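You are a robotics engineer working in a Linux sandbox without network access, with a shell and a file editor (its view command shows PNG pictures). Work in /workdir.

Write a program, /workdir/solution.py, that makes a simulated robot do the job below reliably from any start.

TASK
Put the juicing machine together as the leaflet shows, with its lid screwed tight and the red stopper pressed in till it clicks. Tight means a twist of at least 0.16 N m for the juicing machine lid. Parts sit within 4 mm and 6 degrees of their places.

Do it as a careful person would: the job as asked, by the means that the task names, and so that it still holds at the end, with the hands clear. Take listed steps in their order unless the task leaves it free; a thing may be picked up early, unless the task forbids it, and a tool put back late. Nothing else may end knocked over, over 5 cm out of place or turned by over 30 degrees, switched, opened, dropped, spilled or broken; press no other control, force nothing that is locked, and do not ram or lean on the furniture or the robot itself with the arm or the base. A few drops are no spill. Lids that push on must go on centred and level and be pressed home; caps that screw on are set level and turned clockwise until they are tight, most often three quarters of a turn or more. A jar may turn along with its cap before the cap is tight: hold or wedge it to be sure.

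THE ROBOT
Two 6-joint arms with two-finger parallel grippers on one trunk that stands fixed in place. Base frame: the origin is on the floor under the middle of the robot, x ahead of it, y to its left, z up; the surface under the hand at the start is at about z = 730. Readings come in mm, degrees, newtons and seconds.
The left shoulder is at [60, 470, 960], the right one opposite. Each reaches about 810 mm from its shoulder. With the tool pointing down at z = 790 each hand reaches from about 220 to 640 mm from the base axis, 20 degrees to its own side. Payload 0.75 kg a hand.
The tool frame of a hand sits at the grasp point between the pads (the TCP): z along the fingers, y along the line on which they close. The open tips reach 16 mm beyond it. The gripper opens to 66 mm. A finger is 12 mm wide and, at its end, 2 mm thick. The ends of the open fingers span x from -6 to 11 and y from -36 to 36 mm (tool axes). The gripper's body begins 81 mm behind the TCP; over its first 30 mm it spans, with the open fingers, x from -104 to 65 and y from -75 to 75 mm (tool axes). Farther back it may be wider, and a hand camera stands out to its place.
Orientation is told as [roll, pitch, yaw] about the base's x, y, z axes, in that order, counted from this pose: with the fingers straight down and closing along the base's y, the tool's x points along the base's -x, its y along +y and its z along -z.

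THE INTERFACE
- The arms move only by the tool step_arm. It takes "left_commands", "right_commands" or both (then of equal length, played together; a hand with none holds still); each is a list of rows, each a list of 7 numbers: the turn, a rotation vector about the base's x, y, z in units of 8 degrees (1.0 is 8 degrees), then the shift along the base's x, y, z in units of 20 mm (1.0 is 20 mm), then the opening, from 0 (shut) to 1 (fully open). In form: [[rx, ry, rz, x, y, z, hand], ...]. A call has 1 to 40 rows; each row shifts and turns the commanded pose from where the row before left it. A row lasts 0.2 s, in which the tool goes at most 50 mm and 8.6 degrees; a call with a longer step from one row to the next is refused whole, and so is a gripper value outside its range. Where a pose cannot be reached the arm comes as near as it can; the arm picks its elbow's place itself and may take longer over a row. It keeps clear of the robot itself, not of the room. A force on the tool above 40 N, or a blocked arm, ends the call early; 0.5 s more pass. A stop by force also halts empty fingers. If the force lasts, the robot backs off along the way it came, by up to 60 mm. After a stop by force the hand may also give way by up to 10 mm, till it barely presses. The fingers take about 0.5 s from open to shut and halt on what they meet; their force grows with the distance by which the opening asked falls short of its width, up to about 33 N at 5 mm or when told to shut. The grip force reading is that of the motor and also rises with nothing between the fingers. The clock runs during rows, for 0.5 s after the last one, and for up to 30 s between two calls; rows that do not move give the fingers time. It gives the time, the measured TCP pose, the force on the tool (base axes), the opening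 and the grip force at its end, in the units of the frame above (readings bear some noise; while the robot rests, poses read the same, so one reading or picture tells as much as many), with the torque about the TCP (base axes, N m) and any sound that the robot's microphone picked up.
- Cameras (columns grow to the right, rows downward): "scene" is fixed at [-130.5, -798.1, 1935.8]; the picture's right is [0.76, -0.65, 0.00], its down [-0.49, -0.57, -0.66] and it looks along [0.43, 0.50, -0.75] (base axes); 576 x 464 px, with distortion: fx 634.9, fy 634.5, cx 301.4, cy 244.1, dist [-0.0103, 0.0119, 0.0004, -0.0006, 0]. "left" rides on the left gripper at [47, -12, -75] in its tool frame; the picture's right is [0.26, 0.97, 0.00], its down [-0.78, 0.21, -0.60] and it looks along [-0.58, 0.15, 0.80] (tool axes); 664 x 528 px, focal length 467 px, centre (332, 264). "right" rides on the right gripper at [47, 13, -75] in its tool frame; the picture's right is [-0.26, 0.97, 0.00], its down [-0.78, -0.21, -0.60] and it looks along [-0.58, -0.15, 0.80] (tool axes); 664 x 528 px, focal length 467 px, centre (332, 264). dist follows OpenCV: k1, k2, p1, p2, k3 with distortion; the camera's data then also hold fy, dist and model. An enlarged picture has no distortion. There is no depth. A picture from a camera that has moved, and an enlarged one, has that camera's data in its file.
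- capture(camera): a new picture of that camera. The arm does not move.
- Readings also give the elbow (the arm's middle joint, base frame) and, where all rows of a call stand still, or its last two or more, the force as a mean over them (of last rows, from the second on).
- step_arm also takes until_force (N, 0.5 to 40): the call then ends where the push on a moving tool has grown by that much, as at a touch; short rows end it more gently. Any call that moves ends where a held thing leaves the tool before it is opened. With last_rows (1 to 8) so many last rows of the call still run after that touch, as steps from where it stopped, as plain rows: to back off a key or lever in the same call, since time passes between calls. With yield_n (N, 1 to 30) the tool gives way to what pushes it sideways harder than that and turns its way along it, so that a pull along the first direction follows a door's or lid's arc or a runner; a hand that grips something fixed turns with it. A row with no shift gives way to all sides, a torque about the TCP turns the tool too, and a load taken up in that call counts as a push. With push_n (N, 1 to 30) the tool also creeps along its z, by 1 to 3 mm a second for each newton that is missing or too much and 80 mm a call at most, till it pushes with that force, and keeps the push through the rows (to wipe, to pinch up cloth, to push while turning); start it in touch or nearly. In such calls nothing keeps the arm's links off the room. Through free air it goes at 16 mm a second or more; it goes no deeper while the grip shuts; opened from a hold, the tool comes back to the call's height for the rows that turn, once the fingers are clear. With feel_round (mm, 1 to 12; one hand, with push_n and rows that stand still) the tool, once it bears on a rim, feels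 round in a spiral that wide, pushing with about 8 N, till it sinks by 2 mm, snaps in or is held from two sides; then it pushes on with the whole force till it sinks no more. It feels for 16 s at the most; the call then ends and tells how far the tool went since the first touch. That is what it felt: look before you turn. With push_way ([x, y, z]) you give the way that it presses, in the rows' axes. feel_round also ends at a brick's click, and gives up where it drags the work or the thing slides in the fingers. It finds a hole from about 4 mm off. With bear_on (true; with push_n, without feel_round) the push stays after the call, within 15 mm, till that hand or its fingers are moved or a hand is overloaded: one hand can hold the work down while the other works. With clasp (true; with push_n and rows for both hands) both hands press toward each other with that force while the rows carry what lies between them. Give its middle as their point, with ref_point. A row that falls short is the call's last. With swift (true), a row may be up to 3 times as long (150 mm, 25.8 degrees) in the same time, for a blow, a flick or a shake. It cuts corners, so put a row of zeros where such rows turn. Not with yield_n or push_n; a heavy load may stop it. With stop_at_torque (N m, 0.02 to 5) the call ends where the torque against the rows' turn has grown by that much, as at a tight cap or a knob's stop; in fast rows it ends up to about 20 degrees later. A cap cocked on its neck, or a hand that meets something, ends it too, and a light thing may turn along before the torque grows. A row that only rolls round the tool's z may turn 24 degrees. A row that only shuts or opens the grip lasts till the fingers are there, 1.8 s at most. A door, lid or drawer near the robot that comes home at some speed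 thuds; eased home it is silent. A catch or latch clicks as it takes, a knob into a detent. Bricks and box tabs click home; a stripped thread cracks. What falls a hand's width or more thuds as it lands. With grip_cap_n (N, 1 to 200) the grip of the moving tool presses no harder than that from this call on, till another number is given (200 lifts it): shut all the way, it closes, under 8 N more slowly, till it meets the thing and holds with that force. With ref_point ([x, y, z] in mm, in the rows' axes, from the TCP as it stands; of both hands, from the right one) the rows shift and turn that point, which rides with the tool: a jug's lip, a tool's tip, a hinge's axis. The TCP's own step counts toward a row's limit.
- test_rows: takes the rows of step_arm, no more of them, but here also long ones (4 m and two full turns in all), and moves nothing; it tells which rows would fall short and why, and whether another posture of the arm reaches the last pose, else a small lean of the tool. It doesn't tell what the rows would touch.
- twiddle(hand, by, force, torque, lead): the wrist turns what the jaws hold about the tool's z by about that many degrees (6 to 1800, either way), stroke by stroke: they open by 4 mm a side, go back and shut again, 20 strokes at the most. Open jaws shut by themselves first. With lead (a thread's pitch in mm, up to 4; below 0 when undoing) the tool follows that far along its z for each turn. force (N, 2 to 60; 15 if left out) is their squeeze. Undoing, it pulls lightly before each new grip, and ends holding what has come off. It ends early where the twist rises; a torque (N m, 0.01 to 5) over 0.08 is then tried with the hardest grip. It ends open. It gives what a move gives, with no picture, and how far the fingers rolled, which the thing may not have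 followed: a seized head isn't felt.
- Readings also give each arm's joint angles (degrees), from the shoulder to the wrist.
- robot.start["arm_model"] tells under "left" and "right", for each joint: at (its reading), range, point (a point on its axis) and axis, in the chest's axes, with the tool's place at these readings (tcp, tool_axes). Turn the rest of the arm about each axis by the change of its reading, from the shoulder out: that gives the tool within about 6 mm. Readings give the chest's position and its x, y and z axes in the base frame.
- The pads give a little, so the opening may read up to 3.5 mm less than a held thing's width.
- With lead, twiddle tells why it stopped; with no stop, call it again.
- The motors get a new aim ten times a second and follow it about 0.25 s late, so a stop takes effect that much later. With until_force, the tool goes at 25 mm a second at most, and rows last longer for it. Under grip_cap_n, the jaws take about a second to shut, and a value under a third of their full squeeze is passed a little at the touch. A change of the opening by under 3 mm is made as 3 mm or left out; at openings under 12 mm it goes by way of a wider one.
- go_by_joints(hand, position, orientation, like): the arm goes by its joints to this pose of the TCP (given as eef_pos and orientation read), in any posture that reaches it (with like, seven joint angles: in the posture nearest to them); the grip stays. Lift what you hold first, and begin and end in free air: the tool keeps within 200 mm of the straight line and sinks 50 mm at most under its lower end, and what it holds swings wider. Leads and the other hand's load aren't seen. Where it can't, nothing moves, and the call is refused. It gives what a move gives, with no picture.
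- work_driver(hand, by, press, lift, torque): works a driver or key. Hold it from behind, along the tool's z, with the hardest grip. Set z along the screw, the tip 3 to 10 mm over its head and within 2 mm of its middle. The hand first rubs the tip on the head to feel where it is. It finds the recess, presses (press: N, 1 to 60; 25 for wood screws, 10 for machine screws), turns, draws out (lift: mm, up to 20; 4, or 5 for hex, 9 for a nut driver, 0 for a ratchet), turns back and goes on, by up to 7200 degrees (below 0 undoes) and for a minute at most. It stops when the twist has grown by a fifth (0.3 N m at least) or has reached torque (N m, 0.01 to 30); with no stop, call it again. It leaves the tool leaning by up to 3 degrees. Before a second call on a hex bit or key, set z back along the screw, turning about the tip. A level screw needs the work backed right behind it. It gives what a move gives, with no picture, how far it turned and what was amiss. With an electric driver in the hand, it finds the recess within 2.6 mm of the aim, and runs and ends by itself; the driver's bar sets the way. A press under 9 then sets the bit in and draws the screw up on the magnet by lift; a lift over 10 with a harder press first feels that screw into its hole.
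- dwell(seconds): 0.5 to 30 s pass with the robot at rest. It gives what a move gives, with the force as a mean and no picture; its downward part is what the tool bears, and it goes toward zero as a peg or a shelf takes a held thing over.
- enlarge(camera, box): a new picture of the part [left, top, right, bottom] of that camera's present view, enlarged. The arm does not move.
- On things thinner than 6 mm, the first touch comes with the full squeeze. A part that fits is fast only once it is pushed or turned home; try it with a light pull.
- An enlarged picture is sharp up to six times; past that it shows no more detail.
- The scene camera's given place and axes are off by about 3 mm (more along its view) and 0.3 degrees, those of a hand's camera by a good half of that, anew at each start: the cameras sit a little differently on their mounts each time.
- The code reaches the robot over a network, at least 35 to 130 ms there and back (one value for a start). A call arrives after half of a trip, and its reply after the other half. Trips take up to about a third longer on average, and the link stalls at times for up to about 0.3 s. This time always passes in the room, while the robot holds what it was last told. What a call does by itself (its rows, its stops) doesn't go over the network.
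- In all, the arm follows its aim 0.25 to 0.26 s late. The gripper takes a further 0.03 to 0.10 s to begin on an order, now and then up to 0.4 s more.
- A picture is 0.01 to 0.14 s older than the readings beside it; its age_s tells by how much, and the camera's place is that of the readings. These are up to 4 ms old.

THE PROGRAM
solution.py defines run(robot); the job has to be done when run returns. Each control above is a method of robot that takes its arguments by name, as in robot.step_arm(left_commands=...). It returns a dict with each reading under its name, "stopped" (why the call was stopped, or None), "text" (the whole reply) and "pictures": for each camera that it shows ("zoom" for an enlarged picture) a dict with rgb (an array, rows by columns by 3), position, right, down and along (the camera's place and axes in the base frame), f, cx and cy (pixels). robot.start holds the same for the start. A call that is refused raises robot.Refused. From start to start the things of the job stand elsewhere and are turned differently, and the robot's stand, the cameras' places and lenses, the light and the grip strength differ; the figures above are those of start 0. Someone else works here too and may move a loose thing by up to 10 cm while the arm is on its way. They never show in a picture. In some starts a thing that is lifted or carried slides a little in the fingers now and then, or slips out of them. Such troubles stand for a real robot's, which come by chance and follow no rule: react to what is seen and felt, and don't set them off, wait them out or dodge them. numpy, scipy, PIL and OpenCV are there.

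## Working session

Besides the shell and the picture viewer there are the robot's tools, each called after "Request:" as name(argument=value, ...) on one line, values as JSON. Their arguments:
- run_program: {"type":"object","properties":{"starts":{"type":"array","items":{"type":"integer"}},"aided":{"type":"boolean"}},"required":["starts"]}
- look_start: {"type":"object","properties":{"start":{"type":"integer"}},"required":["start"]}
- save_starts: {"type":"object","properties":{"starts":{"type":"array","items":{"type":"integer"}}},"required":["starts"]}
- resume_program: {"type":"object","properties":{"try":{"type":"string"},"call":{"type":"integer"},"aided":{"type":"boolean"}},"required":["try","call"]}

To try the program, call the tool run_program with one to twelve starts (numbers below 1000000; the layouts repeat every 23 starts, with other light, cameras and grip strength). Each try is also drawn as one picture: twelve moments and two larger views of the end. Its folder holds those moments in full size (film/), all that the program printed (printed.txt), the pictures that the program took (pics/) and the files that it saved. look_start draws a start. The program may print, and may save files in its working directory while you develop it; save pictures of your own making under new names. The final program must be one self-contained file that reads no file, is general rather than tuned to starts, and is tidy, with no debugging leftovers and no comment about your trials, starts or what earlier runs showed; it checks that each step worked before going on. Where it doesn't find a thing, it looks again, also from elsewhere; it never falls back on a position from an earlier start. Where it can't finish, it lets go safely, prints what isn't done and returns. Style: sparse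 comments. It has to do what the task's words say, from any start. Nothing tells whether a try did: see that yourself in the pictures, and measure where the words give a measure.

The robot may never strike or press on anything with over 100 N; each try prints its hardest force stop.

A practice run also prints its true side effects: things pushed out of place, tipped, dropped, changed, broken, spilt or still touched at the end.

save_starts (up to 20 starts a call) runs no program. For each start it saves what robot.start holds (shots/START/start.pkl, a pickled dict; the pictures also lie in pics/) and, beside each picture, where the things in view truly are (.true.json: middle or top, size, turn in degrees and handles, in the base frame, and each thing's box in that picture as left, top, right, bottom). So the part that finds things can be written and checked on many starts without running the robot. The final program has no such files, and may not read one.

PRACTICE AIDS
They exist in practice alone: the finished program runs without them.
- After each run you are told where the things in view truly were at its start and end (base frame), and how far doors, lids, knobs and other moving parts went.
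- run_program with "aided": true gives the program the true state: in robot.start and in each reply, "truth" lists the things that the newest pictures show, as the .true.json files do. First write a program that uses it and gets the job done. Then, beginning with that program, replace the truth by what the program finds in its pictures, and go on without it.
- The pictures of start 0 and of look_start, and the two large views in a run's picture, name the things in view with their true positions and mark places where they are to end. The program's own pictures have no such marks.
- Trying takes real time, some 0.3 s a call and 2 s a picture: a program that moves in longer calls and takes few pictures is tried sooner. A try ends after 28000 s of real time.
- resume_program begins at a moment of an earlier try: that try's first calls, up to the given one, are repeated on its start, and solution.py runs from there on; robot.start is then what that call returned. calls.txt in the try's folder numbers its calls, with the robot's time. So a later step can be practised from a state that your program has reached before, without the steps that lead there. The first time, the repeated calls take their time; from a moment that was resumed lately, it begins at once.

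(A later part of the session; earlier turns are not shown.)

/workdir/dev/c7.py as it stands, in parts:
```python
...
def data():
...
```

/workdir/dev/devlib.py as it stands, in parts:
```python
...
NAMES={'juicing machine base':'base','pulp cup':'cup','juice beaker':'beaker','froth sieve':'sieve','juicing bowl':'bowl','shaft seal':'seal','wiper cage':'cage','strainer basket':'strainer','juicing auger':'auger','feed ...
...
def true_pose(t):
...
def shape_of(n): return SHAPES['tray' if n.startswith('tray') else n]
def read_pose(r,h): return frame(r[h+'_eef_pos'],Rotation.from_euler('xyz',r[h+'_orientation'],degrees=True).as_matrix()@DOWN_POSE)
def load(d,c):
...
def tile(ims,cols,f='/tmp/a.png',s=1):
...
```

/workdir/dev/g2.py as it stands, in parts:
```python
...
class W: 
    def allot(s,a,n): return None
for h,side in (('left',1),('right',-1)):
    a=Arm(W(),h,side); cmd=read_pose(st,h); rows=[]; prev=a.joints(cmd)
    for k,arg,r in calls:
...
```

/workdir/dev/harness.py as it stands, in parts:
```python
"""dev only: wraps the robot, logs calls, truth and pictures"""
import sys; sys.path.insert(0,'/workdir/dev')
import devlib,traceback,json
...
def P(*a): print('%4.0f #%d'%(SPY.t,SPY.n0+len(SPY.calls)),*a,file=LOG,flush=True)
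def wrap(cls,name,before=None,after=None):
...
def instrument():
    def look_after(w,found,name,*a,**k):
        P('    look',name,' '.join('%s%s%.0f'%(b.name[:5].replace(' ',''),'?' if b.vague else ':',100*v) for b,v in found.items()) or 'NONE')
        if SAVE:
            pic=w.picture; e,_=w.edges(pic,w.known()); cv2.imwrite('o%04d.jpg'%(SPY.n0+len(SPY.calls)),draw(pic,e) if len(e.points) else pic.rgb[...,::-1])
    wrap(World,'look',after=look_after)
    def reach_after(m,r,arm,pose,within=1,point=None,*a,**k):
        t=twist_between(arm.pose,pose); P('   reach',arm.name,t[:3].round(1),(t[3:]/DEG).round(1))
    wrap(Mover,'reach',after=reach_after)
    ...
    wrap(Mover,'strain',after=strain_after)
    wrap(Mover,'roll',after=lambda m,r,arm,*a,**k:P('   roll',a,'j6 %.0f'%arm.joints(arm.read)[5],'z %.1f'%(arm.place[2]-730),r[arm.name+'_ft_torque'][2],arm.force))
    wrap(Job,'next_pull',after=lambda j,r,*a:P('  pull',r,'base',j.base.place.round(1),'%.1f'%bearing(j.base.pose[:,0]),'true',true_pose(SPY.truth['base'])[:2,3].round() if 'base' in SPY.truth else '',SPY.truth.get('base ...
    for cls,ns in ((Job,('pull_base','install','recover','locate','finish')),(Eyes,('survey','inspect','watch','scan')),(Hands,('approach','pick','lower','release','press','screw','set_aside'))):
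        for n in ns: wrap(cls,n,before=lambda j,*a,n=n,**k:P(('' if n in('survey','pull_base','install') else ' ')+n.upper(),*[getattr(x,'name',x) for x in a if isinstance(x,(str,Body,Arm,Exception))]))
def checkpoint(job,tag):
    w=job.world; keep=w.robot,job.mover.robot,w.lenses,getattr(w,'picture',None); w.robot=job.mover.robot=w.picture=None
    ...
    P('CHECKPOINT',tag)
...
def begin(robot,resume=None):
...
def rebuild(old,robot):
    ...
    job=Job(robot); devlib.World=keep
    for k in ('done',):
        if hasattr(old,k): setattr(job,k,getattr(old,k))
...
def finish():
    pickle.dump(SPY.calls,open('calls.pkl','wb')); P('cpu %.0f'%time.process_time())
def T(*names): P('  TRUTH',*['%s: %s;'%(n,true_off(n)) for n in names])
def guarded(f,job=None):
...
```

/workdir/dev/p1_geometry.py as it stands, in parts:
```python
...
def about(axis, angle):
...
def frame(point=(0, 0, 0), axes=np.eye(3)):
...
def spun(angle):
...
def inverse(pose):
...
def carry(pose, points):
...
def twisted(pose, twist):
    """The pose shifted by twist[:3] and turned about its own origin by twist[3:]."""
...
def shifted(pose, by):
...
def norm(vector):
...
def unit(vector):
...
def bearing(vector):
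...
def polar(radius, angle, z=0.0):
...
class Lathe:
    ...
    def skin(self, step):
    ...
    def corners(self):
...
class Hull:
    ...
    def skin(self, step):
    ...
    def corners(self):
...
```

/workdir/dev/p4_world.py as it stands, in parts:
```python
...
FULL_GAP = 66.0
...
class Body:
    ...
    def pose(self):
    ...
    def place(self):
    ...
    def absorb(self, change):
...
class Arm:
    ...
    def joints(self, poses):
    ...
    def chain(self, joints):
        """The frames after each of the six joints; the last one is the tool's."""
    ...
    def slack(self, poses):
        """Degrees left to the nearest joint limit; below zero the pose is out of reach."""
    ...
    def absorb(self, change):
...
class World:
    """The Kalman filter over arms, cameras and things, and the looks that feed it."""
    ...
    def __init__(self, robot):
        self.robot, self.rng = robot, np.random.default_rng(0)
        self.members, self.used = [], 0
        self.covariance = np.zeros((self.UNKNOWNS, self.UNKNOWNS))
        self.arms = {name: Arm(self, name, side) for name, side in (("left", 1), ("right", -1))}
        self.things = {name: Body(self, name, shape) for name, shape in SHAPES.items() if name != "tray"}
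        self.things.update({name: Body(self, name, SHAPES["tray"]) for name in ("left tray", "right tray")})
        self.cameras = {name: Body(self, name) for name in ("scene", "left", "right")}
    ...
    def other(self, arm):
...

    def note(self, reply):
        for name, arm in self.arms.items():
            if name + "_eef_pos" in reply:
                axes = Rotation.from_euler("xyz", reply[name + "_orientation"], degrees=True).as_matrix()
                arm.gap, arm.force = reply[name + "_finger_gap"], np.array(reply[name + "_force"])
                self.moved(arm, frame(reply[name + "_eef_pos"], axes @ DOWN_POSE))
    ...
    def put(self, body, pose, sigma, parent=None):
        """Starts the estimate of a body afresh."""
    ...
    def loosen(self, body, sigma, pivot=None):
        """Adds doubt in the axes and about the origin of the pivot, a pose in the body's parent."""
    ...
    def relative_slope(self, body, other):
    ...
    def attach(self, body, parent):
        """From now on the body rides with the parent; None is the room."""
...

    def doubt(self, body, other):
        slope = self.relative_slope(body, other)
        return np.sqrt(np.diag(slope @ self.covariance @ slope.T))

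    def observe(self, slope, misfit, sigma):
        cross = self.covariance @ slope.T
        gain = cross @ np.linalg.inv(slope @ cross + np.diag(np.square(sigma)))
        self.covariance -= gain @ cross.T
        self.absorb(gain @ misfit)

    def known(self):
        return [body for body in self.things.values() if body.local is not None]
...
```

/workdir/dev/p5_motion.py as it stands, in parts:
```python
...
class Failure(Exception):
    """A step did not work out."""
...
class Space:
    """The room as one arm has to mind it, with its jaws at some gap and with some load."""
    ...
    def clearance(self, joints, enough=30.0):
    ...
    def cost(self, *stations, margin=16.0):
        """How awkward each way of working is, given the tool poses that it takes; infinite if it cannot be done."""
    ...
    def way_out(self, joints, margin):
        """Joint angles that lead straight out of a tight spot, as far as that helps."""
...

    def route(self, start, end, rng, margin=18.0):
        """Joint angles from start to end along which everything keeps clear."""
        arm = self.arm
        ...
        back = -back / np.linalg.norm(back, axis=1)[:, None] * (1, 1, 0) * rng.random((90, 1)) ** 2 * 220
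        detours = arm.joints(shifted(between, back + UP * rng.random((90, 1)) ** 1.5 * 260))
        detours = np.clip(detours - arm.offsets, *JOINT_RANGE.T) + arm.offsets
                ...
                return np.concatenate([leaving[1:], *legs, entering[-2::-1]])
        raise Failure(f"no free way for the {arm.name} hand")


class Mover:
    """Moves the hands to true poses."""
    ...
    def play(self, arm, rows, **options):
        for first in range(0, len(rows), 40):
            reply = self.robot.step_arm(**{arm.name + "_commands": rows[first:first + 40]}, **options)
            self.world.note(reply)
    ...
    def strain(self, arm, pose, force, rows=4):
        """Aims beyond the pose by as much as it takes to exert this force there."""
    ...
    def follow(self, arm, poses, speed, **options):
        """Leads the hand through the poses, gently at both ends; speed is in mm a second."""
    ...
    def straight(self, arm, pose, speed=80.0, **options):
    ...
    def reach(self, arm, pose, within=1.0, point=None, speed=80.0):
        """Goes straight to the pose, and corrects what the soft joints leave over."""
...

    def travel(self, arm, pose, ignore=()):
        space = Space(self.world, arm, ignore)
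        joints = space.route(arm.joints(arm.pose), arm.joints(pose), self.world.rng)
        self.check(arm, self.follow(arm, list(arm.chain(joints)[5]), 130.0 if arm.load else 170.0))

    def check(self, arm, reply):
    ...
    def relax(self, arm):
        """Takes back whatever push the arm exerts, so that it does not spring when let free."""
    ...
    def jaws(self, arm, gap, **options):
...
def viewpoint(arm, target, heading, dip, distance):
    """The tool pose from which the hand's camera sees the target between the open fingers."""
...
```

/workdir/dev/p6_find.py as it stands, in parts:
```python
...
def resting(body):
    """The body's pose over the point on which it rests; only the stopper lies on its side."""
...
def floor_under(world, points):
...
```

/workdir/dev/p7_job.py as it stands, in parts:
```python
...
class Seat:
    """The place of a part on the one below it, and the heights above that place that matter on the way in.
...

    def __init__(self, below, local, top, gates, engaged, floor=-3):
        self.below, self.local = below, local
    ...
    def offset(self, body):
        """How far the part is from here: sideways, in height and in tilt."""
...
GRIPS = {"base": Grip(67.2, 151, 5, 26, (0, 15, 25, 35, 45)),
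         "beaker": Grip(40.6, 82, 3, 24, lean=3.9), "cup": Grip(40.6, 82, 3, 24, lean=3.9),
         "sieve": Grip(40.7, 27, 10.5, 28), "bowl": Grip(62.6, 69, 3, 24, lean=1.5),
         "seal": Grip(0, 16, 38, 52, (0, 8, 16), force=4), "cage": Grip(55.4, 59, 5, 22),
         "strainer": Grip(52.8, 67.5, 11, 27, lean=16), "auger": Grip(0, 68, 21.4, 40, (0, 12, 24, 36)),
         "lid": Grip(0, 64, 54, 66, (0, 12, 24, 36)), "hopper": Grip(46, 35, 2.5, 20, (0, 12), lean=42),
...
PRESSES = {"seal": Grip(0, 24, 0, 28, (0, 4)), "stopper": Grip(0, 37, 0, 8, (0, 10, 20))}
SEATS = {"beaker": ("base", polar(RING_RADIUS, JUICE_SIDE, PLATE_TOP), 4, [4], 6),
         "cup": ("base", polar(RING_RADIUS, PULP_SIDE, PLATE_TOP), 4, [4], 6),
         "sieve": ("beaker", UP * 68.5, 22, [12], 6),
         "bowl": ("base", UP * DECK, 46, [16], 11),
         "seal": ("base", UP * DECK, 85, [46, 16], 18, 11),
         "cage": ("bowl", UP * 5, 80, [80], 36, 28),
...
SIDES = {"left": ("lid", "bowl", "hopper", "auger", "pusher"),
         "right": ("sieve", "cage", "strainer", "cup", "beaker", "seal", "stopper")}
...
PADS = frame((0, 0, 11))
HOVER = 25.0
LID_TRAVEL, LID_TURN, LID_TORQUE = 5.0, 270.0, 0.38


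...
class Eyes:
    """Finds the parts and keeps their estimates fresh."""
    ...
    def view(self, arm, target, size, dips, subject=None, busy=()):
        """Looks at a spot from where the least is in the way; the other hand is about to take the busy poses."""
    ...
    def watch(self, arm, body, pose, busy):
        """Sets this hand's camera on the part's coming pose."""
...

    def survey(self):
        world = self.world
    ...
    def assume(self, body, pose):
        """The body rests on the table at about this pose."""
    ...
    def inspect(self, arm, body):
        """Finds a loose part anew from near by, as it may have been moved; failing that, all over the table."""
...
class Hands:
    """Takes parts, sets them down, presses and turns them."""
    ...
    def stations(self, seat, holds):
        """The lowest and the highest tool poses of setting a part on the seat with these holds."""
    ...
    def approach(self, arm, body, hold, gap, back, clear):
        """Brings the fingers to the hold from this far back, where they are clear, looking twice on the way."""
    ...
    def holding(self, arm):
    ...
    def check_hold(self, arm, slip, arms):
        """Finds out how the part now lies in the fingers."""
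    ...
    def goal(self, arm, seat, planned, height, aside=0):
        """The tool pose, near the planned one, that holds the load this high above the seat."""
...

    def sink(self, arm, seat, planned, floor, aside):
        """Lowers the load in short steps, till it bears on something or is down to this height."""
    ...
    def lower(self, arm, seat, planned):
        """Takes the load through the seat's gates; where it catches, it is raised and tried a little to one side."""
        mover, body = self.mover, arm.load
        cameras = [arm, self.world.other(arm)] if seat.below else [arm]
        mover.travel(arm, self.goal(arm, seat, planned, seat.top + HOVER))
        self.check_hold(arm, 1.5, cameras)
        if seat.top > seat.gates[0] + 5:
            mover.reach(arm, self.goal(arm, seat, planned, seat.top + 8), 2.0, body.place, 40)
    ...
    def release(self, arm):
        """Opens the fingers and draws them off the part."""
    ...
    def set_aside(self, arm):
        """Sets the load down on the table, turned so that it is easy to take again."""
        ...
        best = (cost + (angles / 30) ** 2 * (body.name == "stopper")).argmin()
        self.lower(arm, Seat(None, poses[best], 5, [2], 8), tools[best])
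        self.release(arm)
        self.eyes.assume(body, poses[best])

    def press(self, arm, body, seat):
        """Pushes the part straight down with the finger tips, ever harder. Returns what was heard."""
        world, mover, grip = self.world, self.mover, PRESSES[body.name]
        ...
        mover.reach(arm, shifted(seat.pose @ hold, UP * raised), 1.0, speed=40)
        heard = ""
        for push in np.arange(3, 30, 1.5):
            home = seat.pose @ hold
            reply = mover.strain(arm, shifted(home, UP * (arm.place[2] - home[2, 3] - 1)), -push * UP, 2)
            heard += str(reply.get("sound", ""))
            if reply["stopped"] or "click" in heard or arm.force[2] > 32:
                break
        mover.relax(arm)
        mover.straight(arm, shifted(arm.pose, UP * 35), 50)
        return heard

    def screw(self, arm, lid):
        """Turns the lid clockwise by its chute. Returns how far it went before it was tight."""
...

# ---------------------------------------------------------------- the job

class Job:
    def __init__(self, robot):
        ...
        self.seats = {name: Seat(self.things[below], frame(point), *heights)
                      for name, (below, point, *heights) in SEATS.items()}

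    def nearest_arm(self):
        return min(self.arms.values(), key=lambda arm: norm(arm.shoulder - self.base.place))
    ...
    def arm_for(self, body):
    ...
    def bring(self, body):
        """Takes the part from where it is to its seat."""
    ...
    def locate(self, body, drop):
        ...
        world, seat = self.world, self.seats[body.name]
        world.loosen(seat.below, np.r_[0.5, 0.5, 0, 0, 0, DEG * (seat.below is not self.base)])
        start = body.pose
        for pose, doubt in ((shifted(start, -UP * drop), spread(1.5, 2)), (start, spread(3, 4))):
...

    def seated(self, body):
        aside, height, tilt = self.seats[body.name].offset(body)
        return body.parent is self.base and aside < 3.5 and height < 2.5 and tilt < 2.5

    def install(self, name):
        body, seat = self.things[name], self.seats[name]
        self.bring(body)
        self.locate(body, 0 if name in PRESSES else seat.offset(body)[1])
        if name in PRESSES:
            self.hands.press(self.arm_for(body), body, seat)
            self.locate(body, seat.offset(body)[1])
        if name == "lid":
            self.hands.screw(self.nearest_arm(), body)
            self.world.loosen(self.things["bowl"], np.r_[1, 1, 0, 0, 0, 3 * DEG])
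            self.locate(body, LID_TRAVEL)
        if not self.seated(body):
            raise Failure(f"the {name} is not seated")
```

```bash
cd /workdir && python3 - <<'EOF'
p='dev/p4_world.py'; s=open(p).read()
s=s.replace('''        self.members, self.used = [], 0
''','''        self.members, self.used, self.heard = [], 0, ""
''')
s=s.replace('''    def note(self, reply):
''','''    def note(self, reply):
        self.heard += str(reply.get("heard", ""))
''')
s=s.replace('''    def doubt(self, body, other):
        slope = self.relative_slope(body, other)
        return np.sqrt(np.diag(slope @ self.covariance @ slope.T))

    def observe(self, slope, misfit, sigma):
        cross = self.covariance @ slope.T
        gain = cross @ np.linalg.inv(slope @ cross + np.diag(np.square(sigma)))
        self.covariance -= gain @ cross.T
        self.absorb(gain @ misfit)

''','''    def clicked(self):
        return "click" in self.heard or "snap" in self.heard

''')
open(p,'w').write(s)

p='dev/p7_job.py'; s=open(p).read()
s=s.replace('''        self.lower(arm, Seat(None, poses[best], 5, [2], 8), tools[best])
        self.release(arm)
''','''        self.mover.travel(arm, shifted(tools[best], UP * 30))
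        self.mover.reach(arm, shifted(tools[best], UP * 8), 2.0, speed=40)
        self.sink(arm, Seat(None, poses[best]), tools[best], -4)
        self.release(arm)
''')
s=s.replace("def __init__(self, below, local, top, gates, engaged, floor=-3):","def __init__(self, below, local, top=0, gates=(), engaged=0, floor=-3):")
s=s.replace("def sink(self, arm, seat, planned, floor, aside):","def sink(self, arm, seat, planned, floor, aside=0):")
s=s.replace('''        cameras = [arm, self.world.other(arm)] if seat.below else [arm]
        mover.travel(arm, self.goal(arm, seat, planned, seat.top + HOVER))
''','''        cameras = [arm, self.world.other(arm)]
        mover.travel(arm, self.goal(arm, seat, planned, seat.top + HOVER))
        self.eyes.doubt(seat.below)
''')
s=s.replace('''    def survey(self):''','''    def doubt(self, body):
        """Allows for the play that a part has in its seat."""
        self.world.loosen(body, np.r_[0.5, 0.5, 0, 0, 0, DEG if body.parent else 0.2 * DEG])

    def survey(self):''')
s=s.replace('''        """Pushes the part straight down with the finger tips, ever harder. Returns what was heard."""''','''        """Pushes the part straight down with the finger tips, ever harder."""''')
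s=s.replace('''        heard = ""
        for push''','''        for push''')
s=s.replace('''            heard += str(reply.get("sound", ""))
            if reply["stopped"] or "click" in heard or arm.force[2] > 32:''','''            if reply["stopped"] or world.clicked() or arm.force[2] > 32:''')
s=s.replace('''        mover.straight(arm, shifted(arm.pose, UP * 35), 50)
        return heard
''','''        mover.straight(arm, shifted(arm.pose, UP * 35), 50)
''')
s=s.replace('''        world.loosen(seat.below, np.r_[0.5, 0.5, 0, 0, 0, DEG * (seat.below is not self.base)])
''','''        self.eyes.doubt(seat.below)
''')
a=s.index('    def seated(self, body)')
s=s[:a]+'''    def seated(self, body):
        aside, height, tilt = self.seats[body.name].offset(body)
        return body.parent is self.base and aside < 3.5 and height < 2.5 and tilt < max(2.5, 120 / body.shape.size)

    def tighten(self, lid):
        turned = self.hands.screw(self.nearest_arm(), lid)
        self.world.loosen(self.things["bowl"], np.r_[1, 1, 0, 0, 0, 3 * DEG])
        self.locate(lid, min(turned / LID_TURN, 1) * LID_TRAVEL)
        if self.seats["lid"].offset(lid)[1] > 2 - LID_TRAVEL:
            raise Failure("the lid is not screwed down")

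    def install(self, body):
        """Does whatever is still missing for the part to sit in its place."""
        name, seat = body.name, self.seats[body.name]
        aside, height, _ = seat.offset(body)
        if not (self.seated(body) or name in PRESSES and aside < 4 and height < seat.engaged):
            self.world.heard = ""
            self.bring(body)
            self.locate(body, 0 if name in PRESSES else seat.offset(body)[1])
        if name in PRESSES and not (self.world.clicked() and self.seated(body)):
            self.hands.press(self.arm_for(body), body, seat)
            self.locate(body, seat.offset(body)[1])
        if not self.seated(body):
            raise Failure(f"the {name} is not seated")
        if name == "lid":
            self.tighten(body)

    def recover(self):
        """Frees the hands after a step that went wrong."""
        for arm in self.arms.values():
            if arm.opening == 0:
                self.mover.relax(arm)
            if self.hands.holding(arm):
                self.hands.set_aside(arm)
            elif arm.load:
                self.dropped(arm)
            elif arm.opening == 0:
                self.mover.jaws(arm, min(arm.gap + 20, FULL_GAP), grip_cap_n=200)
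                self.mover.straight(arm, shifted(arm.pose, UP * 40), 50)

    def dropped(self, arm):
        """The load is out of the fingers: it is either in its seat or somewhere below the hand."""
        body = arm.load
        aside, height, _ = self.seats[body.name].offset(body)
        self.hands.release(arm)
        if aside < 15:
            self.locate(body, height)
        else:
            spot = body.place * (1, 1, 0)
            self.eyes.assume(body, frame(spot + UP * floor_under(self.world, spot[None])) @ resting(body))

    def persist(self, step, *arguments):
        for _ in range(ATTEMPTS):
            try:
                self.recover()
                return step(*arguments)
            except (Failure, self.world.robot.Refused) as failure:
                print(f"setback: {failure}")
        raise Failure(f"gave up after {ATTEMPTS} attempts")

    def assemble(self):
        self.persist(self.eyes.survey)
        self.persist(self.pull_base)
        while self.todo:
            self.persist(self.install, self.things[self.todo[0]])
            self.todo.pop(0)

    def stand_back(self):
        for arm in self.arms.values():
            self.mover.travel(arm, viewpoint(arm, self.base.place + UP * 150, -45 * arm.side, 35, 400))


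def run(robot):
    job = Job(robot)
    for step in (job.assemble, lambda: job.persist(job.stand_back)):
        try:
            step()
        except Failure as failure:
            print(failure)
    print("not done: " + ", ".join(job.todo) if job.todo else "the juicing machine is put together")
'''
s=s.replace('''                      for name, (below, point, *heights) in SEATS.items()}
''','''                      for name, (below, point, *heights) in SEATS.items()}
        self.todo = list(SEATS)
''')
s=s.replace("HOVER = 25.0\n","HOVER = 25.0\nATTEMPTS = 6\n")
open(p,'w').write(s)

p='dev/harness.py'; s=open(p).read()
s=s.replace("('pull_base','install','recover','locate','finish')","('pull_base','install','dropped','locate','stand_back')")
s=s.replace("    for k in ('done',):","    if not hasattr(w,'heard'): w.heard=''\n    for k in ('todo',):")
s=s.replace("def checkpoint(job,tag):",'''    def inst_after(j,r,body):
        T(body.name); checkpoint(j,body.name)
    wrap(Job,'install',after=inst_after); wrap(Job,'pull_base',after=lambda j,r:checkpoint(j,'pull'))
    def say(*a):
        e=sys.exc_info()[1]; tb=traceback.extract_tb(e.__traceback__) if e else []
        P('SAY',*a,' < '.join('%s:%d'%(t.name,t.lineno) for t in tb[::-1] if 'harness' not in t.filename))
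    devlib.print=say
def full(robot,resume=None):
    job=begin(robot,resume)
    def go():
        if resume is None: return job.assemble() or job.persist(job.stand_back)
        while job.todo: job.persist(job.install,job.things[job.todo[0]]); job.todo.pop(0)
        job.persist(job.stand_back)
    guarded(go,job)
def checkpoint(job,tag):''')
s=s.replace("P('cpu %.0f'%time.process_time())","import resource; P('cpu %.0f mem %d'%(time.process_time(),resource.getrusage(0).ru_maxrss/1000))")
open(p,'w').write(s)
EOF
cat > dev/dry.py <<'EOF'
"""kinematic dry run with true poses: python3 dev/dry.py starts..."""
import sys; sys.path.insert(0,'/workdir/dev')
import devlib,json,traceback
from devlib import *
VERB='-v' in sys.argv
class Fake:
    class Refused(Exception): pass
    def __init__(s,start):
        s.start=start; s.pose={h:read_pose(start,h) for h in('left','right')}; s.gap={'left':66,'right':66}; s.t=0; s.width=0; s.turned=0; s.minclear=99
    def step_arm(s,**k):
        h='left' if 'left_commands' in k else 'right'; rows=np.array(k[h+'_commands']); r={'stopped':None}
        assert len(rows)<=40
        for row in rows:
            if norm(row[3:6])*20>50 or norm(row[:3])*8>8.6: raise s.Refused('long row %s'%row)
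            s.pose[h]=twisted(s.pose[h],np.r_[row[3:6]*20,row[:3]*8*DEG])
        s.t+=0.2*len(rows)+.6; s.gap[h]=max(rows[-1,6]*66,s.width if rows[-1,6]==0 else 0)
        for a in s.pose:
            r[a+'_eef_pos']=s.pose[a][:3,3]; r[a+'_orientation']=Rotation.from_matrix(s.pose[a][:3,:3]@DOWN_POSE).as_euler('xyz',degrees=True)
            r[a+'_finger_gap']=s.gap[a]; r[a+'_force']=[0,0,0]; r[a+'_ft_torque']=[0,0,0]
        return r
def truth(n):
    T={}
    for f in glob.glob('/workdir/shots/%d/pics/*.true.json'%n):
        d=json.load(open(f))
        for t in (d['things'] if isinstance(d,dict) else d):
            if t['name'] in NAMES: T[NAMES[t['name']]]=t
    return T
World.look=lambda w,name,*a:{b:1.0 for b in w.known()}
def survey(e):
    w=e.world
    for arm in w.arms.values(): e.mover.travel(arm, viewpoint(arm, np.array([520, 0, 745]), -45 * arm.side, 42, 520))
    for n,b in w.things.items():
        k={'left tray':'trayL','right tray':'trayR'}.get(n,n)
        if k not in T: OUT.append('no '+n); p=frame((500,330*(1 if k in('trayL',)+SIDES['left'] else -1)+(0 if 'tray' in n else 300),TABLE))
        else: p=true_pose(T[k])
        if n=='stopper' and k in T: p=frame(p[:3,3],about('z',T[k]['yaw']+180))@resting(b)
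        b.local=p
    for arm in w.arms.values():
        for x, y, heading, dip in ((520, 230, -45, 65), (520, 330, 0, 72), (300, 300, -25, 82)):
            e.mover.travel(arm, viewpoint(arm, np.array([x, y * arm.side, 745]), heading * arm.side, dip, 410))
Eyes.survey=survey
Eyes.inspect=lambda e,arm,body:e.view(arm,carry(body.pose,body.shape.middle),max(body.shape.size,50),(62,50,74),body)
_st=Mover.strain
Mover.strain=lambda m,arm,pose,force,rows=4:_st(m,arm,pose if force[2]>=0 else arm.pose,np.zeros(3),rows)
_pick=Hands.pick
def pick(h,arm,body,hold): R.width=GRIPS[body.name].width; _pick(h,arm,body,hold)
Hands.pick=pick
def sink(h,arm,seat,planned,floor,aside=0): h.mover.straight(arm,h.goal(arm,seat,planned,max(floor,0)))
Hands.sink=sink
def locate(j,body,drop):
    j.world.put(body,shifted(j.seats[body.name].pose,-UP*5*(body.name=='lid' and R.turned>0)),np.zeros(6),j.base)
Job.locate=locate
_roll=Mover.roll
def roll(m,arm,step,count,*a,**k):
    if step>0: count=max(min(count,int((270-R.turned)/step)),0); R.turned+=step*count
    r=_roll(m,arm,step,count,*a,**k)
    if R.turned>=265: r['stopped']='torque'; r[arm.name+'_ft_torque']=[0,0,1]
    return r
Mover.roll=roll
_ch=Hands.choose
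def choose(h,arm,body,seat=None):
    r=_ch(h,arm,body,seat)
    if r[2]>12 or seat is None or VERB: OUT.append('%s%s %.0f'%(body.name,'' if seat else '(aside)',r[2]))
    return r
Hands.choose=choose
def say(*a):
    e=sys.exc_info()[1]; tb=traceback.extract_tb(e.__traceback__) if e else []
    m='[%s: %s @%s]'%(JOB.todo[0] if JOB.todo else '',' '.join(map(str,a)),'<'.join(t.name for t in tb[::-1][1:4]))
    if m not in OUT: OUT.append(m)
devlib.print=say
for n in [int(a) for a in sys.argv[1:] if a!='-v']:
    OUT=[]; T=truth(n); R=Fake(pickle.load(open('/workdir/shots/%d/start.pkl'%n,'rb'))); JOB=Job(R); t0=time.process_time()
    try: JOB.assemble(); JOB.persist(JOB.stand_back)
    except Failure as e: OUT.append('FAILED')
    print(n,'base',JOB.base.place[:2].round(),'t %.0f cpu %.0f'%(R.t,time.process_time()-t0),'; '.join(OUT),flush=True)
EOF
timeout 500 python3 dev/dry.py 0 5
```

```text
0 base [521.  -1.] t 69 cpu 3 no left tray; [beaker: setback: the right hand falls short @approach<pull_base<persist]; FAILED
5 base [540.  58.] t 71 cpu 2 [beaker: setback: the left hand falls short @approach<pull_base<persist]; FAILED
```

```bash
cd /workdir && python3 - <<'EOF'
p='dev/dry.py'; s=open(p).read()
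s=s.replace("s.minclear=99","s.read=dict(s.pose)")
s=s.replace('''row[:3]*8*DEG])
''','''row[:3]*8*DEG])
            arm=JOB.arms[h]; q=arm.joints(s.pose[h]); band=np.array([0.1,0.3+0.001*norm(arm.chain(q)[4][:2,3]-arm.shoulder[:2]),0.25,0.18,0.2,0.1])*(not s.free)
            s.read[h]=arm.chain(np.clip(arm.joints(s.read[h]),q-band,q+band))[5]
''')
s=s.replace("s.pose[a][:3,3]; r[a+'_orientation']=Rotation.from_matrix(s.pose[a]","s.read[a][:3,3]; r[a+'_orientation']=Rotation.from_matrix(s.read[a]")
s=s.replace("s.t=0;","s.t=0; s.free=False;")
s=s.replace("Mover.strain=lambda m,arm,pose,force,rows=4:_st(m,arm,pose if force[2]>=0 else arm.pose,np.zeros(3),rows)",'''def strain(m,arm,pose,force,rows=4):
    R.free=True; r=_st(m,arm,pose if force[2]>=0 else arm.pose,np.zeros(3),rows); R.free=False; return r
Mover.strain=strain''')
s=s.replace("OUT.append('no '+n); ","OUT.append('no '+n) if 'tray' not in n else 0; ")
open(p,'w').write(s)
EOF
timeout 500 python3 dev/dry.py 0 5
```

```text
0 base [373.  39.] t 372 cpu 34 seal inf; seal(aside) 1; seal inf; [seal: setback: no way to bring the seal to its place @install<persist]; seal inf; seal(aside) 1; seal inf; seal inf; seal(aside) 1; seal inf; seal inf; seal(aside) 1; seal inf; seal inf; seal(aside) 1; seal inf; seal inf; seal(aside) 1; seal inf; FAILED
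5 base [368.  39.] t 218 cpu 44 [cup: setback: no free way for the right hand @travel<lower<bring]; FAILED
```

```bash
cd /workdir && cat > dev/d3.py <<'EOF'
import sys; sys.path.insert(0,'/workdir/dev')
from harness import *
n,old=pickle.load(open('/workdir/runs/035_start0/ck_end.pkl','rb')); job=rebuild(old,None)
w=job.world; H=job.hands
print('      ',' '.join('%5s'%n[:5] for n in SEATS),' screwL screwR pressSeal')
for x in (360,378,395):
  for y in (-70,-50,-30,-10,10,30,50):
    for b in w.things.values():
        if b.name in SEATS: b.local=None; b.parent=None
    job.base.local=frame((x,y,TABLE)); row=[]; extra=[]
    for name,seat in job.seats.items():
        body=w.things[name]; arm=job.arm_for(body); grip=GRIPS[name]
        space=Space(w,arm,[body,w.other(arm)],grip.gap); holds=TURNS[:,None]@grip.poses
        row.append((space.cost(*H.stations(seat,holds))+grip.cost).min())
        if name=='seal':
            g=PRESSES[name]; p=seat.pose@TURNS[:,None]@g.poses; extra=[Space(w,a,[body,w.other(a)],g.gap).cost(p,shifted(p,UP*60)).min() for a in w.arms.values()]
        w.put(body,seat.pose,np.zeros(6),job.base)
    up=frame(carry(w.things['lid'].pose,(0,0,62)),DOWN_POSE)
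    print(x,'%3d'%y,' '.join('%5.0f'%v for v in row),*['%6.0f'%min(a.slack(up),a.slack(shifted(up,UP*77))) for a in w.arms.values()],np.round(extra))
EOF
python3 dev/d3.py
```

```text
       beake   cup sieve  bowl  seal  cage strai auger   lid hoppe pushe stopp  screwL screwR pressSeal
360 -70     0     0     1     1     5     7     8     1     1     0     5     2    -18     -1 [inf  4.]
360 -50     0     0     1     0     5     7     8     1     1     0     5     2    -18    -19 [inf  4.]
360 -30     0     0     1     0     6     7     8     1     1     0     2     2    -18    -19 [inf  4.]
360 -10     0     0     1     0     8     7     8     1     1     0     1     2    -18    -19 [5. 4.]
360  10     0     0     1     0   inf     7     8     0     1     0     1     2    -18    -19 [4. 6.]
360  30     0     0     1     0   inf     7     8     0     0     0     1     2    -18    -19 [ 4. inf]
360  50     0     0     1     0   inf     7     8     0     0     0     0     2    -18    -19 [ 4. inf]
378 -70     0     0     1     1     5     7     8     1     1     0     5     2    -18    -19 [inf  4.]
378 -50     0     0     1     1     5     7     8     1     1     0     5     2    -18    -19 [inf  4.]
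378 -30     0     0     1     0     8     7     8     1     1     0     5     2    -18    -19 [inf  4.]
378 -10     0     0     1     0    12     7     8     1     1     0     1     2    -18    -19 [inf  5.]
378  10     0     0     1     0   inf     7     8     1     1     0     1     2    -18    -19 [ 4. inf]
378  30     0     0     1     0   inf     7     8     0     0     0     1     2    -18    -19 [ 4. inf]
378  50     0     0     1     0   inf     7     8     0     0     0     1     2    -18    -19 [ 4. inf]
395 -70     0     0     1     1     5     7     8     1     1     0     6     2    -18    -19 [inf  4.]
395 -50     0     0     1     1     7     7     8     1     1     0     5     2    -18    -19 [inf  4.]
395 -30     0     0     1     0     9     7     8     1     1     0     5     2    -18    -19 [inf  4.]
395 -10     0     0     1     0   inf     7     8     1     1     0     3     2    -18    -19 [inf  7.]
395  10     0     0     1     0   inf     7     8     1     1     0     1     2    -18    -19 [ 6. inf]
395  30     0     0     1     0   inf     7     8     1     1     0     1     2    -18    -19 [ 4. inf]
395  50     0     0     1     0   inf     7     8     0     0     0     1     2    -18    -19 [ 4. inf]
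```

```bash
cd /workdir && cat > dev/d4.py <<'EOF'
import sys; sys.argv=sys.argv[:1]; exec(open('/workdir/dev/dry.py').read())
ims=[]
for n in range(23):
    T=truth(n); B=true_pose(T['base'])
    im=np.full((560,1300,3),255,np.uint8)
    def px(p): return np.c_[650-p[:,1],720-p[:,0]].astype(np.int32)
    for k,t in T.items():
        p=true_pose(t)
        if k=='stopper': p=frame(p[:3,3],about('z',t['yaw']+180))@frame((-16,0,11),about('y',90))
        for sol in shape_of(k).solids:
            cv2.polylines(im,[cv2.convexHull(px(carry(p,sol.corners())))],True,(0,0,255) if k in('stopper','seal') else (0,0,0),3)
    cv2.line(im,(0,720-177),(1300,720-177),(255,0,0),2); cv2.line(im,(650,0),(650,560),(0,200,0),2)
    cv2.putText(im,'%d: %d %d %d'%(n,*B[:2,3],bearing(B[:3,0])),(20,530),0,2,(255,0,0),4); ims.append(im)
tile(ims,4,s=.3)
EOF
python3 dev/d4.py
```

```text
(no output)
```

View /tmp/a.png

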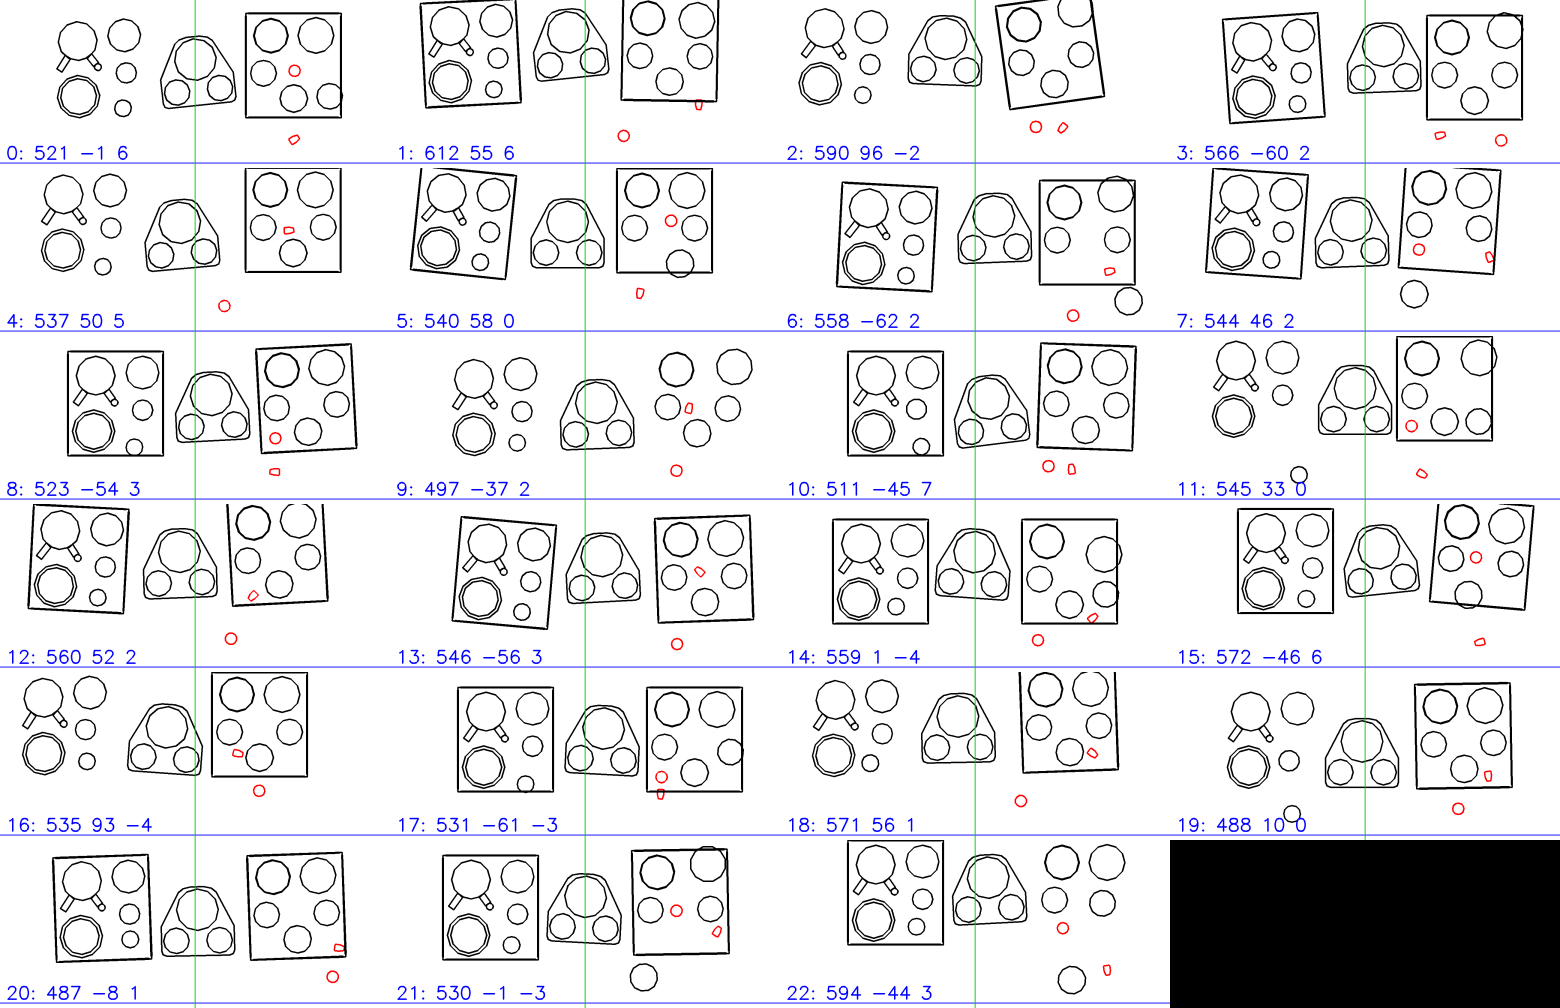

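```bash
cd /workdir && cat > dev/d5.py <<'EOF'
import sys; A=sys.argv[1:]; sys.argv=sys.argv[:1]; exec(open('/workdir/dev/dry.py').read())
_r=Space.route
def route(s,start,end,rng,margin=18.0):
    try: return _r(s,start,end,rng,margin)
    except Failure:
        a=s.arm; o=JOB.world.other(a); l,e=s.way_out(start,margin),s.way_out(end,margin)
        print('joints',start.round(),end.round(),'clear',s.clearance([start,l[-1],e[-1],end]).round(1),len(l),len(e))
        print('from',a.chain(start)[5][:3,3].round(),'to',a.chain(end)[5][:3,3].round(),a.chain(end)[5][:3,2],'other',o.place.round(),o.pose[:3,2])
        ims=[]
        for i,j,sg in ((1,0,-1),(1,2,-1),(0,2,1)):
            im=np.full((700,900,3),255,np.uint8)
            def dot(P,c):
                for p in P: cv2.circle(im,(int(450+sg*p[i]-(400 if i==0 else 0)),int((700 if j==0 else 1380)-p[j])),1,c)
            dot(s.tree.data[::3],(0,0,0))
            for q,c in ((start,(0,160,0)),(end,(0,0,255)),(e[-1],(255,0,0))):
                f=a.chain(q); dot(carry(f[5],s.hand)[::3],c); dot(carry(f[3],LINK.skin(25.0)),c)
            ims.append(im)
        tile(ims,3,s=.55); sys.exit()
Space.route=route
n=int(A[0]); OUT=[]; T=truth(n); R=Fake(pickle.load(open('/workdir/shots/%d/start.pkl'%n,'rb'))); JOB=Job(R); JOB.assemble()
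EOF
python3 dev/d5.py 5
```

```text
joints [ 15.  33.  90.  -1.  54. 105.] [ 73.  62.  36.  -2.  78. 118.] clear [28.4 28.4 17.4 13.1] 1 8
from [ 479. -365.  858.] to [236.  81. 863.] [ 0.05  0.05 -1.  ] other [189. 290. 899.] [ 0.13 -0.51 -0.85]
```

View /tmp/a.png

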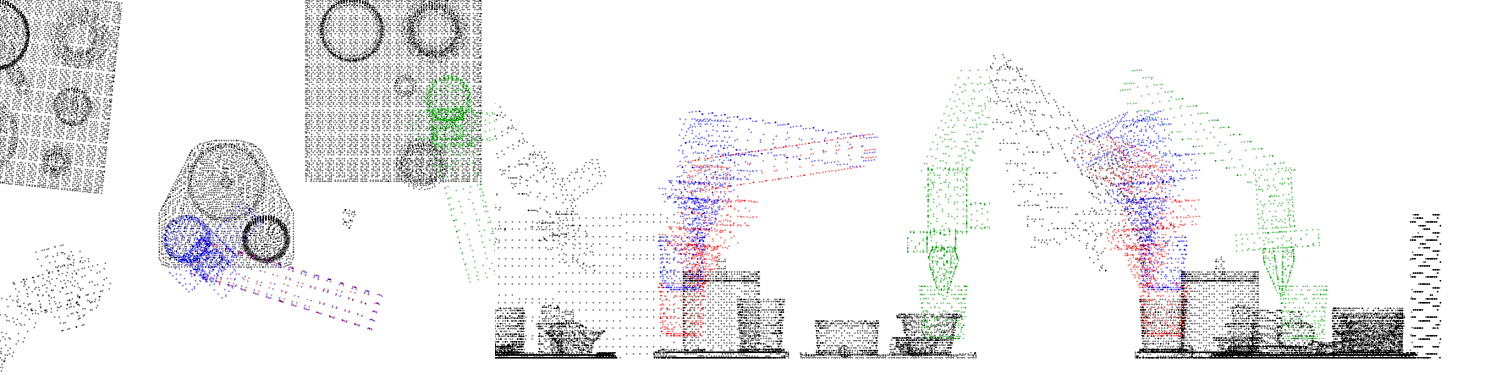

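```bash
cd /workdir && python3 - <<'EOF'
p='dev/p5_motion.py'; s=open(p).read()
s=s.replace('''    def route(self, start, end, rng, margin=18.0):
        """Joint angles from start to end along which everything keeps clear."""''','''    def route(self, start, end, rng, margin):
        """Joint angles from start to end along which everything keeps clear; None if there are none."""''')
s=s.replace('''        detours = arm.joints(shifted(between, back + UP * rng.random((90, 1)) ** 1.5 * 260))''','''        detours = arm.joints(shifted(between, back + UP * rng.random((90, 1)) ** 1.5 * 260 + rng.normal(0, 20, (90, 3))))''')
s=s.replace('''        raise Failure(f"no free way for the {arm.name} hand")

''','''        return None

''')
s=s.replace('''    def travel(self, arm, pose, ignore=()):
        space = Space(self.world, arm, ignore)
        joints = space.route(arm.joints(arm.pose), arm.joints(pose), self.world.rng)
        self.check(arm, self.follow(arm, list(arm.chain(joints)[5]), 130.0 if arm.load else 170.0))
''','''    def travel(self, arm, pose):
        """Goes to the pose round whatever is in the way, the slower the narrower the way is."""
        space = Space(self.world, arm)
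        for margin in (18, 18, 13, 13, 9):
            joints = space.route(arm.joints(arm.pose), arm.joints(pose), self.world.rng, margin)
            if joints is not None:
                return self.check(arm, self.follow(arm, list(arm.chain(joints)[5]), margin * (7 if arm.load else 9)))
        raise Failure(f"no free way for the {arm.name} hand")
''')
open(p,'w').write(s)
p='dev/p7_job.py'; s=open(p).read()
s=s.replace('''SEATS = {"beaker": ("base", polar(RING_RADIUS, JUICE_SIDE, PLATE_TOP), 4, [4], 6),
         "cup": ("base", polar(RING_RADIUS, PULP_SIDE, PLATE_TOP), 4, [4], 6),
''','''SEATS = {"cup": ("base", polar(RING_RADIUS, PULP_SIDE, PLATE_TOP), 4, [4], 6),
         "beaker": ("base", polar(RING_RADIUS, JUICE_SIDE, PLATE_TOP), 4, [4], 6),
''')
a=s.index('    def screw(self'); b=s.index('# ---------------------------------------------------------------- the job')
s=s[:a]+'''    def roll_to(self, arm, angle):
        """Turns the open hand on the spot, to this angle of its last joint."""
        left = angle - arm.joints(arm.read)[5]
        count = int(abs(left) / 8) + 1
        self.mover.check(arm, self.mover.roll(arm, left / count, count, 0))

    def wind(self, arm):
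        """One clockwise stroke, in small steps once the twist rises. Returns whether it got tight."""
        while arm.joints(arm.read)[5] < 150:
            count = min(int((160 - arm.joints(arm.read)[5]) / 6), 40)
            if self.mover.roll(arm, 6, count, stop_at_torque=0.25)["stopped"]:
                for _ in range(10):
                    if self.mover.roll(arm, 2, 1)[arm.name + "_ft_torque"][2] >= LID_TORQUE:
                        return True
                    if arm.joints(arm.read)[5] > 160:
                        break
        return False

    def screw(self, arm, lid):
        """Turns the lid by its chute till it is tight, coming in from the side. Returns how far it went."""
        world, mover, turned = self.world, self.mover, 0.0
        back = unit((arm.shoulder - lid.place) * (1, 1, 0))
        upright = frame(carry(lid.pose, (0, 0, 56)), about("z", bearing(-back)) @ DOWN_POSE)
        hold, entry = inverse(lid.pose) @ upright, arm.joints(upright)[5] - arm.offsets[5]
        self.eyes.watch(world.other(arm), lid, lid.pose, [upright @ spun(angle) for angle in (0, 90, 180, 270)])
        self.approach(arm, lid, hold, FULL_GAP, back, 52)
        for force in (24, 24, 200, 200):
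            self.roll_to(arm, -150)
            mover.reach(arm, frame(carry(lid.pose, hold[:3, 3]), about("z", bearing(-arm.pose[:3, 0])) @ DOWN_POSE))
            mover.jaws(arm, 0, grip_cap_n=force)
            mover.strain(arm, arm.pose, -3 * UP)
            start = arm.joints(arm.read)[5]
            tight = self.wind(arm)
            turned += arm.joints(arm.read)[5] - start
            mover.relax(arm)
            mover.jaws(arm, FULL_GAP, grip_cap_n=200)
            if tight:
                break
        self.roll_to(arm, entry)
        mover.straight(arm, shifted(arm.pose, back * 70), 50)
        if not tight:
            raise Failure("the lid does not get tight")
        return turned


'''+s[b:]
open(p,'w').write(s)
EOF
cat > solution.py <<'EOF'
import sys; sys.path.insert(0,'/workdir/dev')
from harness import *
import harness
def run(robot):
    job=begin(robot,'/workdir/runs/017_start0/ck_bowl.pkl')
    def go():
        H=job.hands; m=job.mover; w=job.world; body=job.things['seal']; arm=job.arms['right']; seat=job.seats['seal']
        job.eyes.inspect(arm,body); hold,planned,c=H.choose(arm,body,seat)
        job.eyes.watch(w.other(arm),body,shifted(seat.pose,UP*16),[shifted(planned,UP*h) for h in (11,110)]+[body.pose@hold])
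        for k,aside in enumerate([(2.5,0,0),(0,-2.5,0),(-2,2,0)]):
            H.pick(arm,body,hold)
            if k==0: m.travel(arm,H.goal(arm,seat,planned,110)); H.check_hold(arm,1.5,job.arms.values()); m.reach(arm,H.goal(arm,seat,planned,53),1,body.place,40); H.check_hold(arm,.5,job.arms.values())
            m.reach(arm,H.goal(arm,seat,planned,50 if k==0 else 40),.7,body.place,40)
            m.reach(arm,H.goal(arm,seat,planned,33,np.array(aside)),.7,body.place,20); H.check_hold(arm,.5,job.arms.values())
            H.release(arm); w.attach(body,job.base); job.locate(body,seat.offset(body)[1]-14); T('seal'); checkpoint(job,'drop%d'%k)
            hold=H.choose(arm,body,seat)[0]
            if k==2: H.press(arm,body,seat); job.locate(body,seat.offset(body)[1])
    guarded(go,job)
EOF
ls runs/017_start0/ck*
```

```text
runs/017_start0/ck_beaker.pkl
runs/017_start0/ck_bowl.pkl
runs/017_start0/ck_cup.pkl
runs/017_start0/ck_pull.pkl
runs/017_start0/ck_seal.pkl
runs/017_start0/ck_sieve.pkl
```

Request:
resume_program(try="017_start0", call=190, aided=true)

```text
start 0: the program ran to its end; ended at 332 s after 91 calls; force stops 0; side effects: none; picture: runs/036_start0/film.png
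truly, at the start (base frame, mm): juicing machine base middle [484.0, -5.0, 823.0], turned -84.0 degrees; pulp cup middle [399.0, -449.0, 782.0], turned 63.0 degrees; juice beaker middle [476.0, -228.0, 782.0], turned -90.0 degrees; froth sieve middle [392.0, -329.0, 750.0], turned -90.0 degrees; juicing bowl middle [564.0, 390.0, 777.0], turned -87.0 degrees; shaft seal middle [484.0, -332.0, 744.0], turned -49.0 degrees; wiper cage middle [601.0, -253.0, 766.0], turned -90.0 degrees; strainer basket middle [602.0, -403.0, 772.0], turned -90.0 degrees; juicing auger middle [477.0, 229.0, 775.0], turned -87.0 degrees; feed hopper middle [602.0, 236.0, 757.0], turned -87.0 degrees; food pusher middle [359.0, 240.0, 780.0], turned 98.0 degrees; juicing machine lid middle [398.0, 388.0, 775.0], turned -87.0 degrees; spout stopper middle [255.0, -331.0, 741.0], turned -58.0 degrees; juicing machine fittings tray middle [502.0, -328.0, 734.0], turned -90.0 degrees
truly, at the end (base frame, mm): juicing machine base middle [322.0, -35.0, 823.0], turned -92.0 degrees; pulp cup middle [261.0, 40.0, 791.0], turned -99.0 degrees; juice beaker middle [255.0, -106.0, 788.0], turned 8.0 degrees; froth sieve middle [255.0, -106.0, 825.0], turned 45.0 degrees; juicing bowl middle [564.0, 390.0, 777.0], turned -87.0 degrees; shaft seal middle [362.0, -37.0, 890.0], turned 21.0 degrees; wiper cage middle [601.0, -253.0, 766.0], turned -90.0 degrees; strainer basket middle [602.0, -403.0, 772.0], turned -90.0 degrees; juicing auger middle [477.0, 229.0, 775.0], turned -87.0 degrees; feed hopper middle [602.0, 236.0, 757.0], turned -87.0 degrees; food pusher middle [359.0, 240.0, 780.0], turned 98.0 degrees; juicing machine lid middle [398.0, 388.0, 775.0], turned -87.0 degrees; spout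 stopper middle [255.0, -331.0, 741.0], turned -58.0 degrees; juicing machine fittings tray middle [502.0, -328.0, 734.0], turned -90.0 degrees; juicing machine parts tray middle [494.0, 320.0, 734.0], turned -87.0 degrees
Failure lost hold or sight of the seal
```

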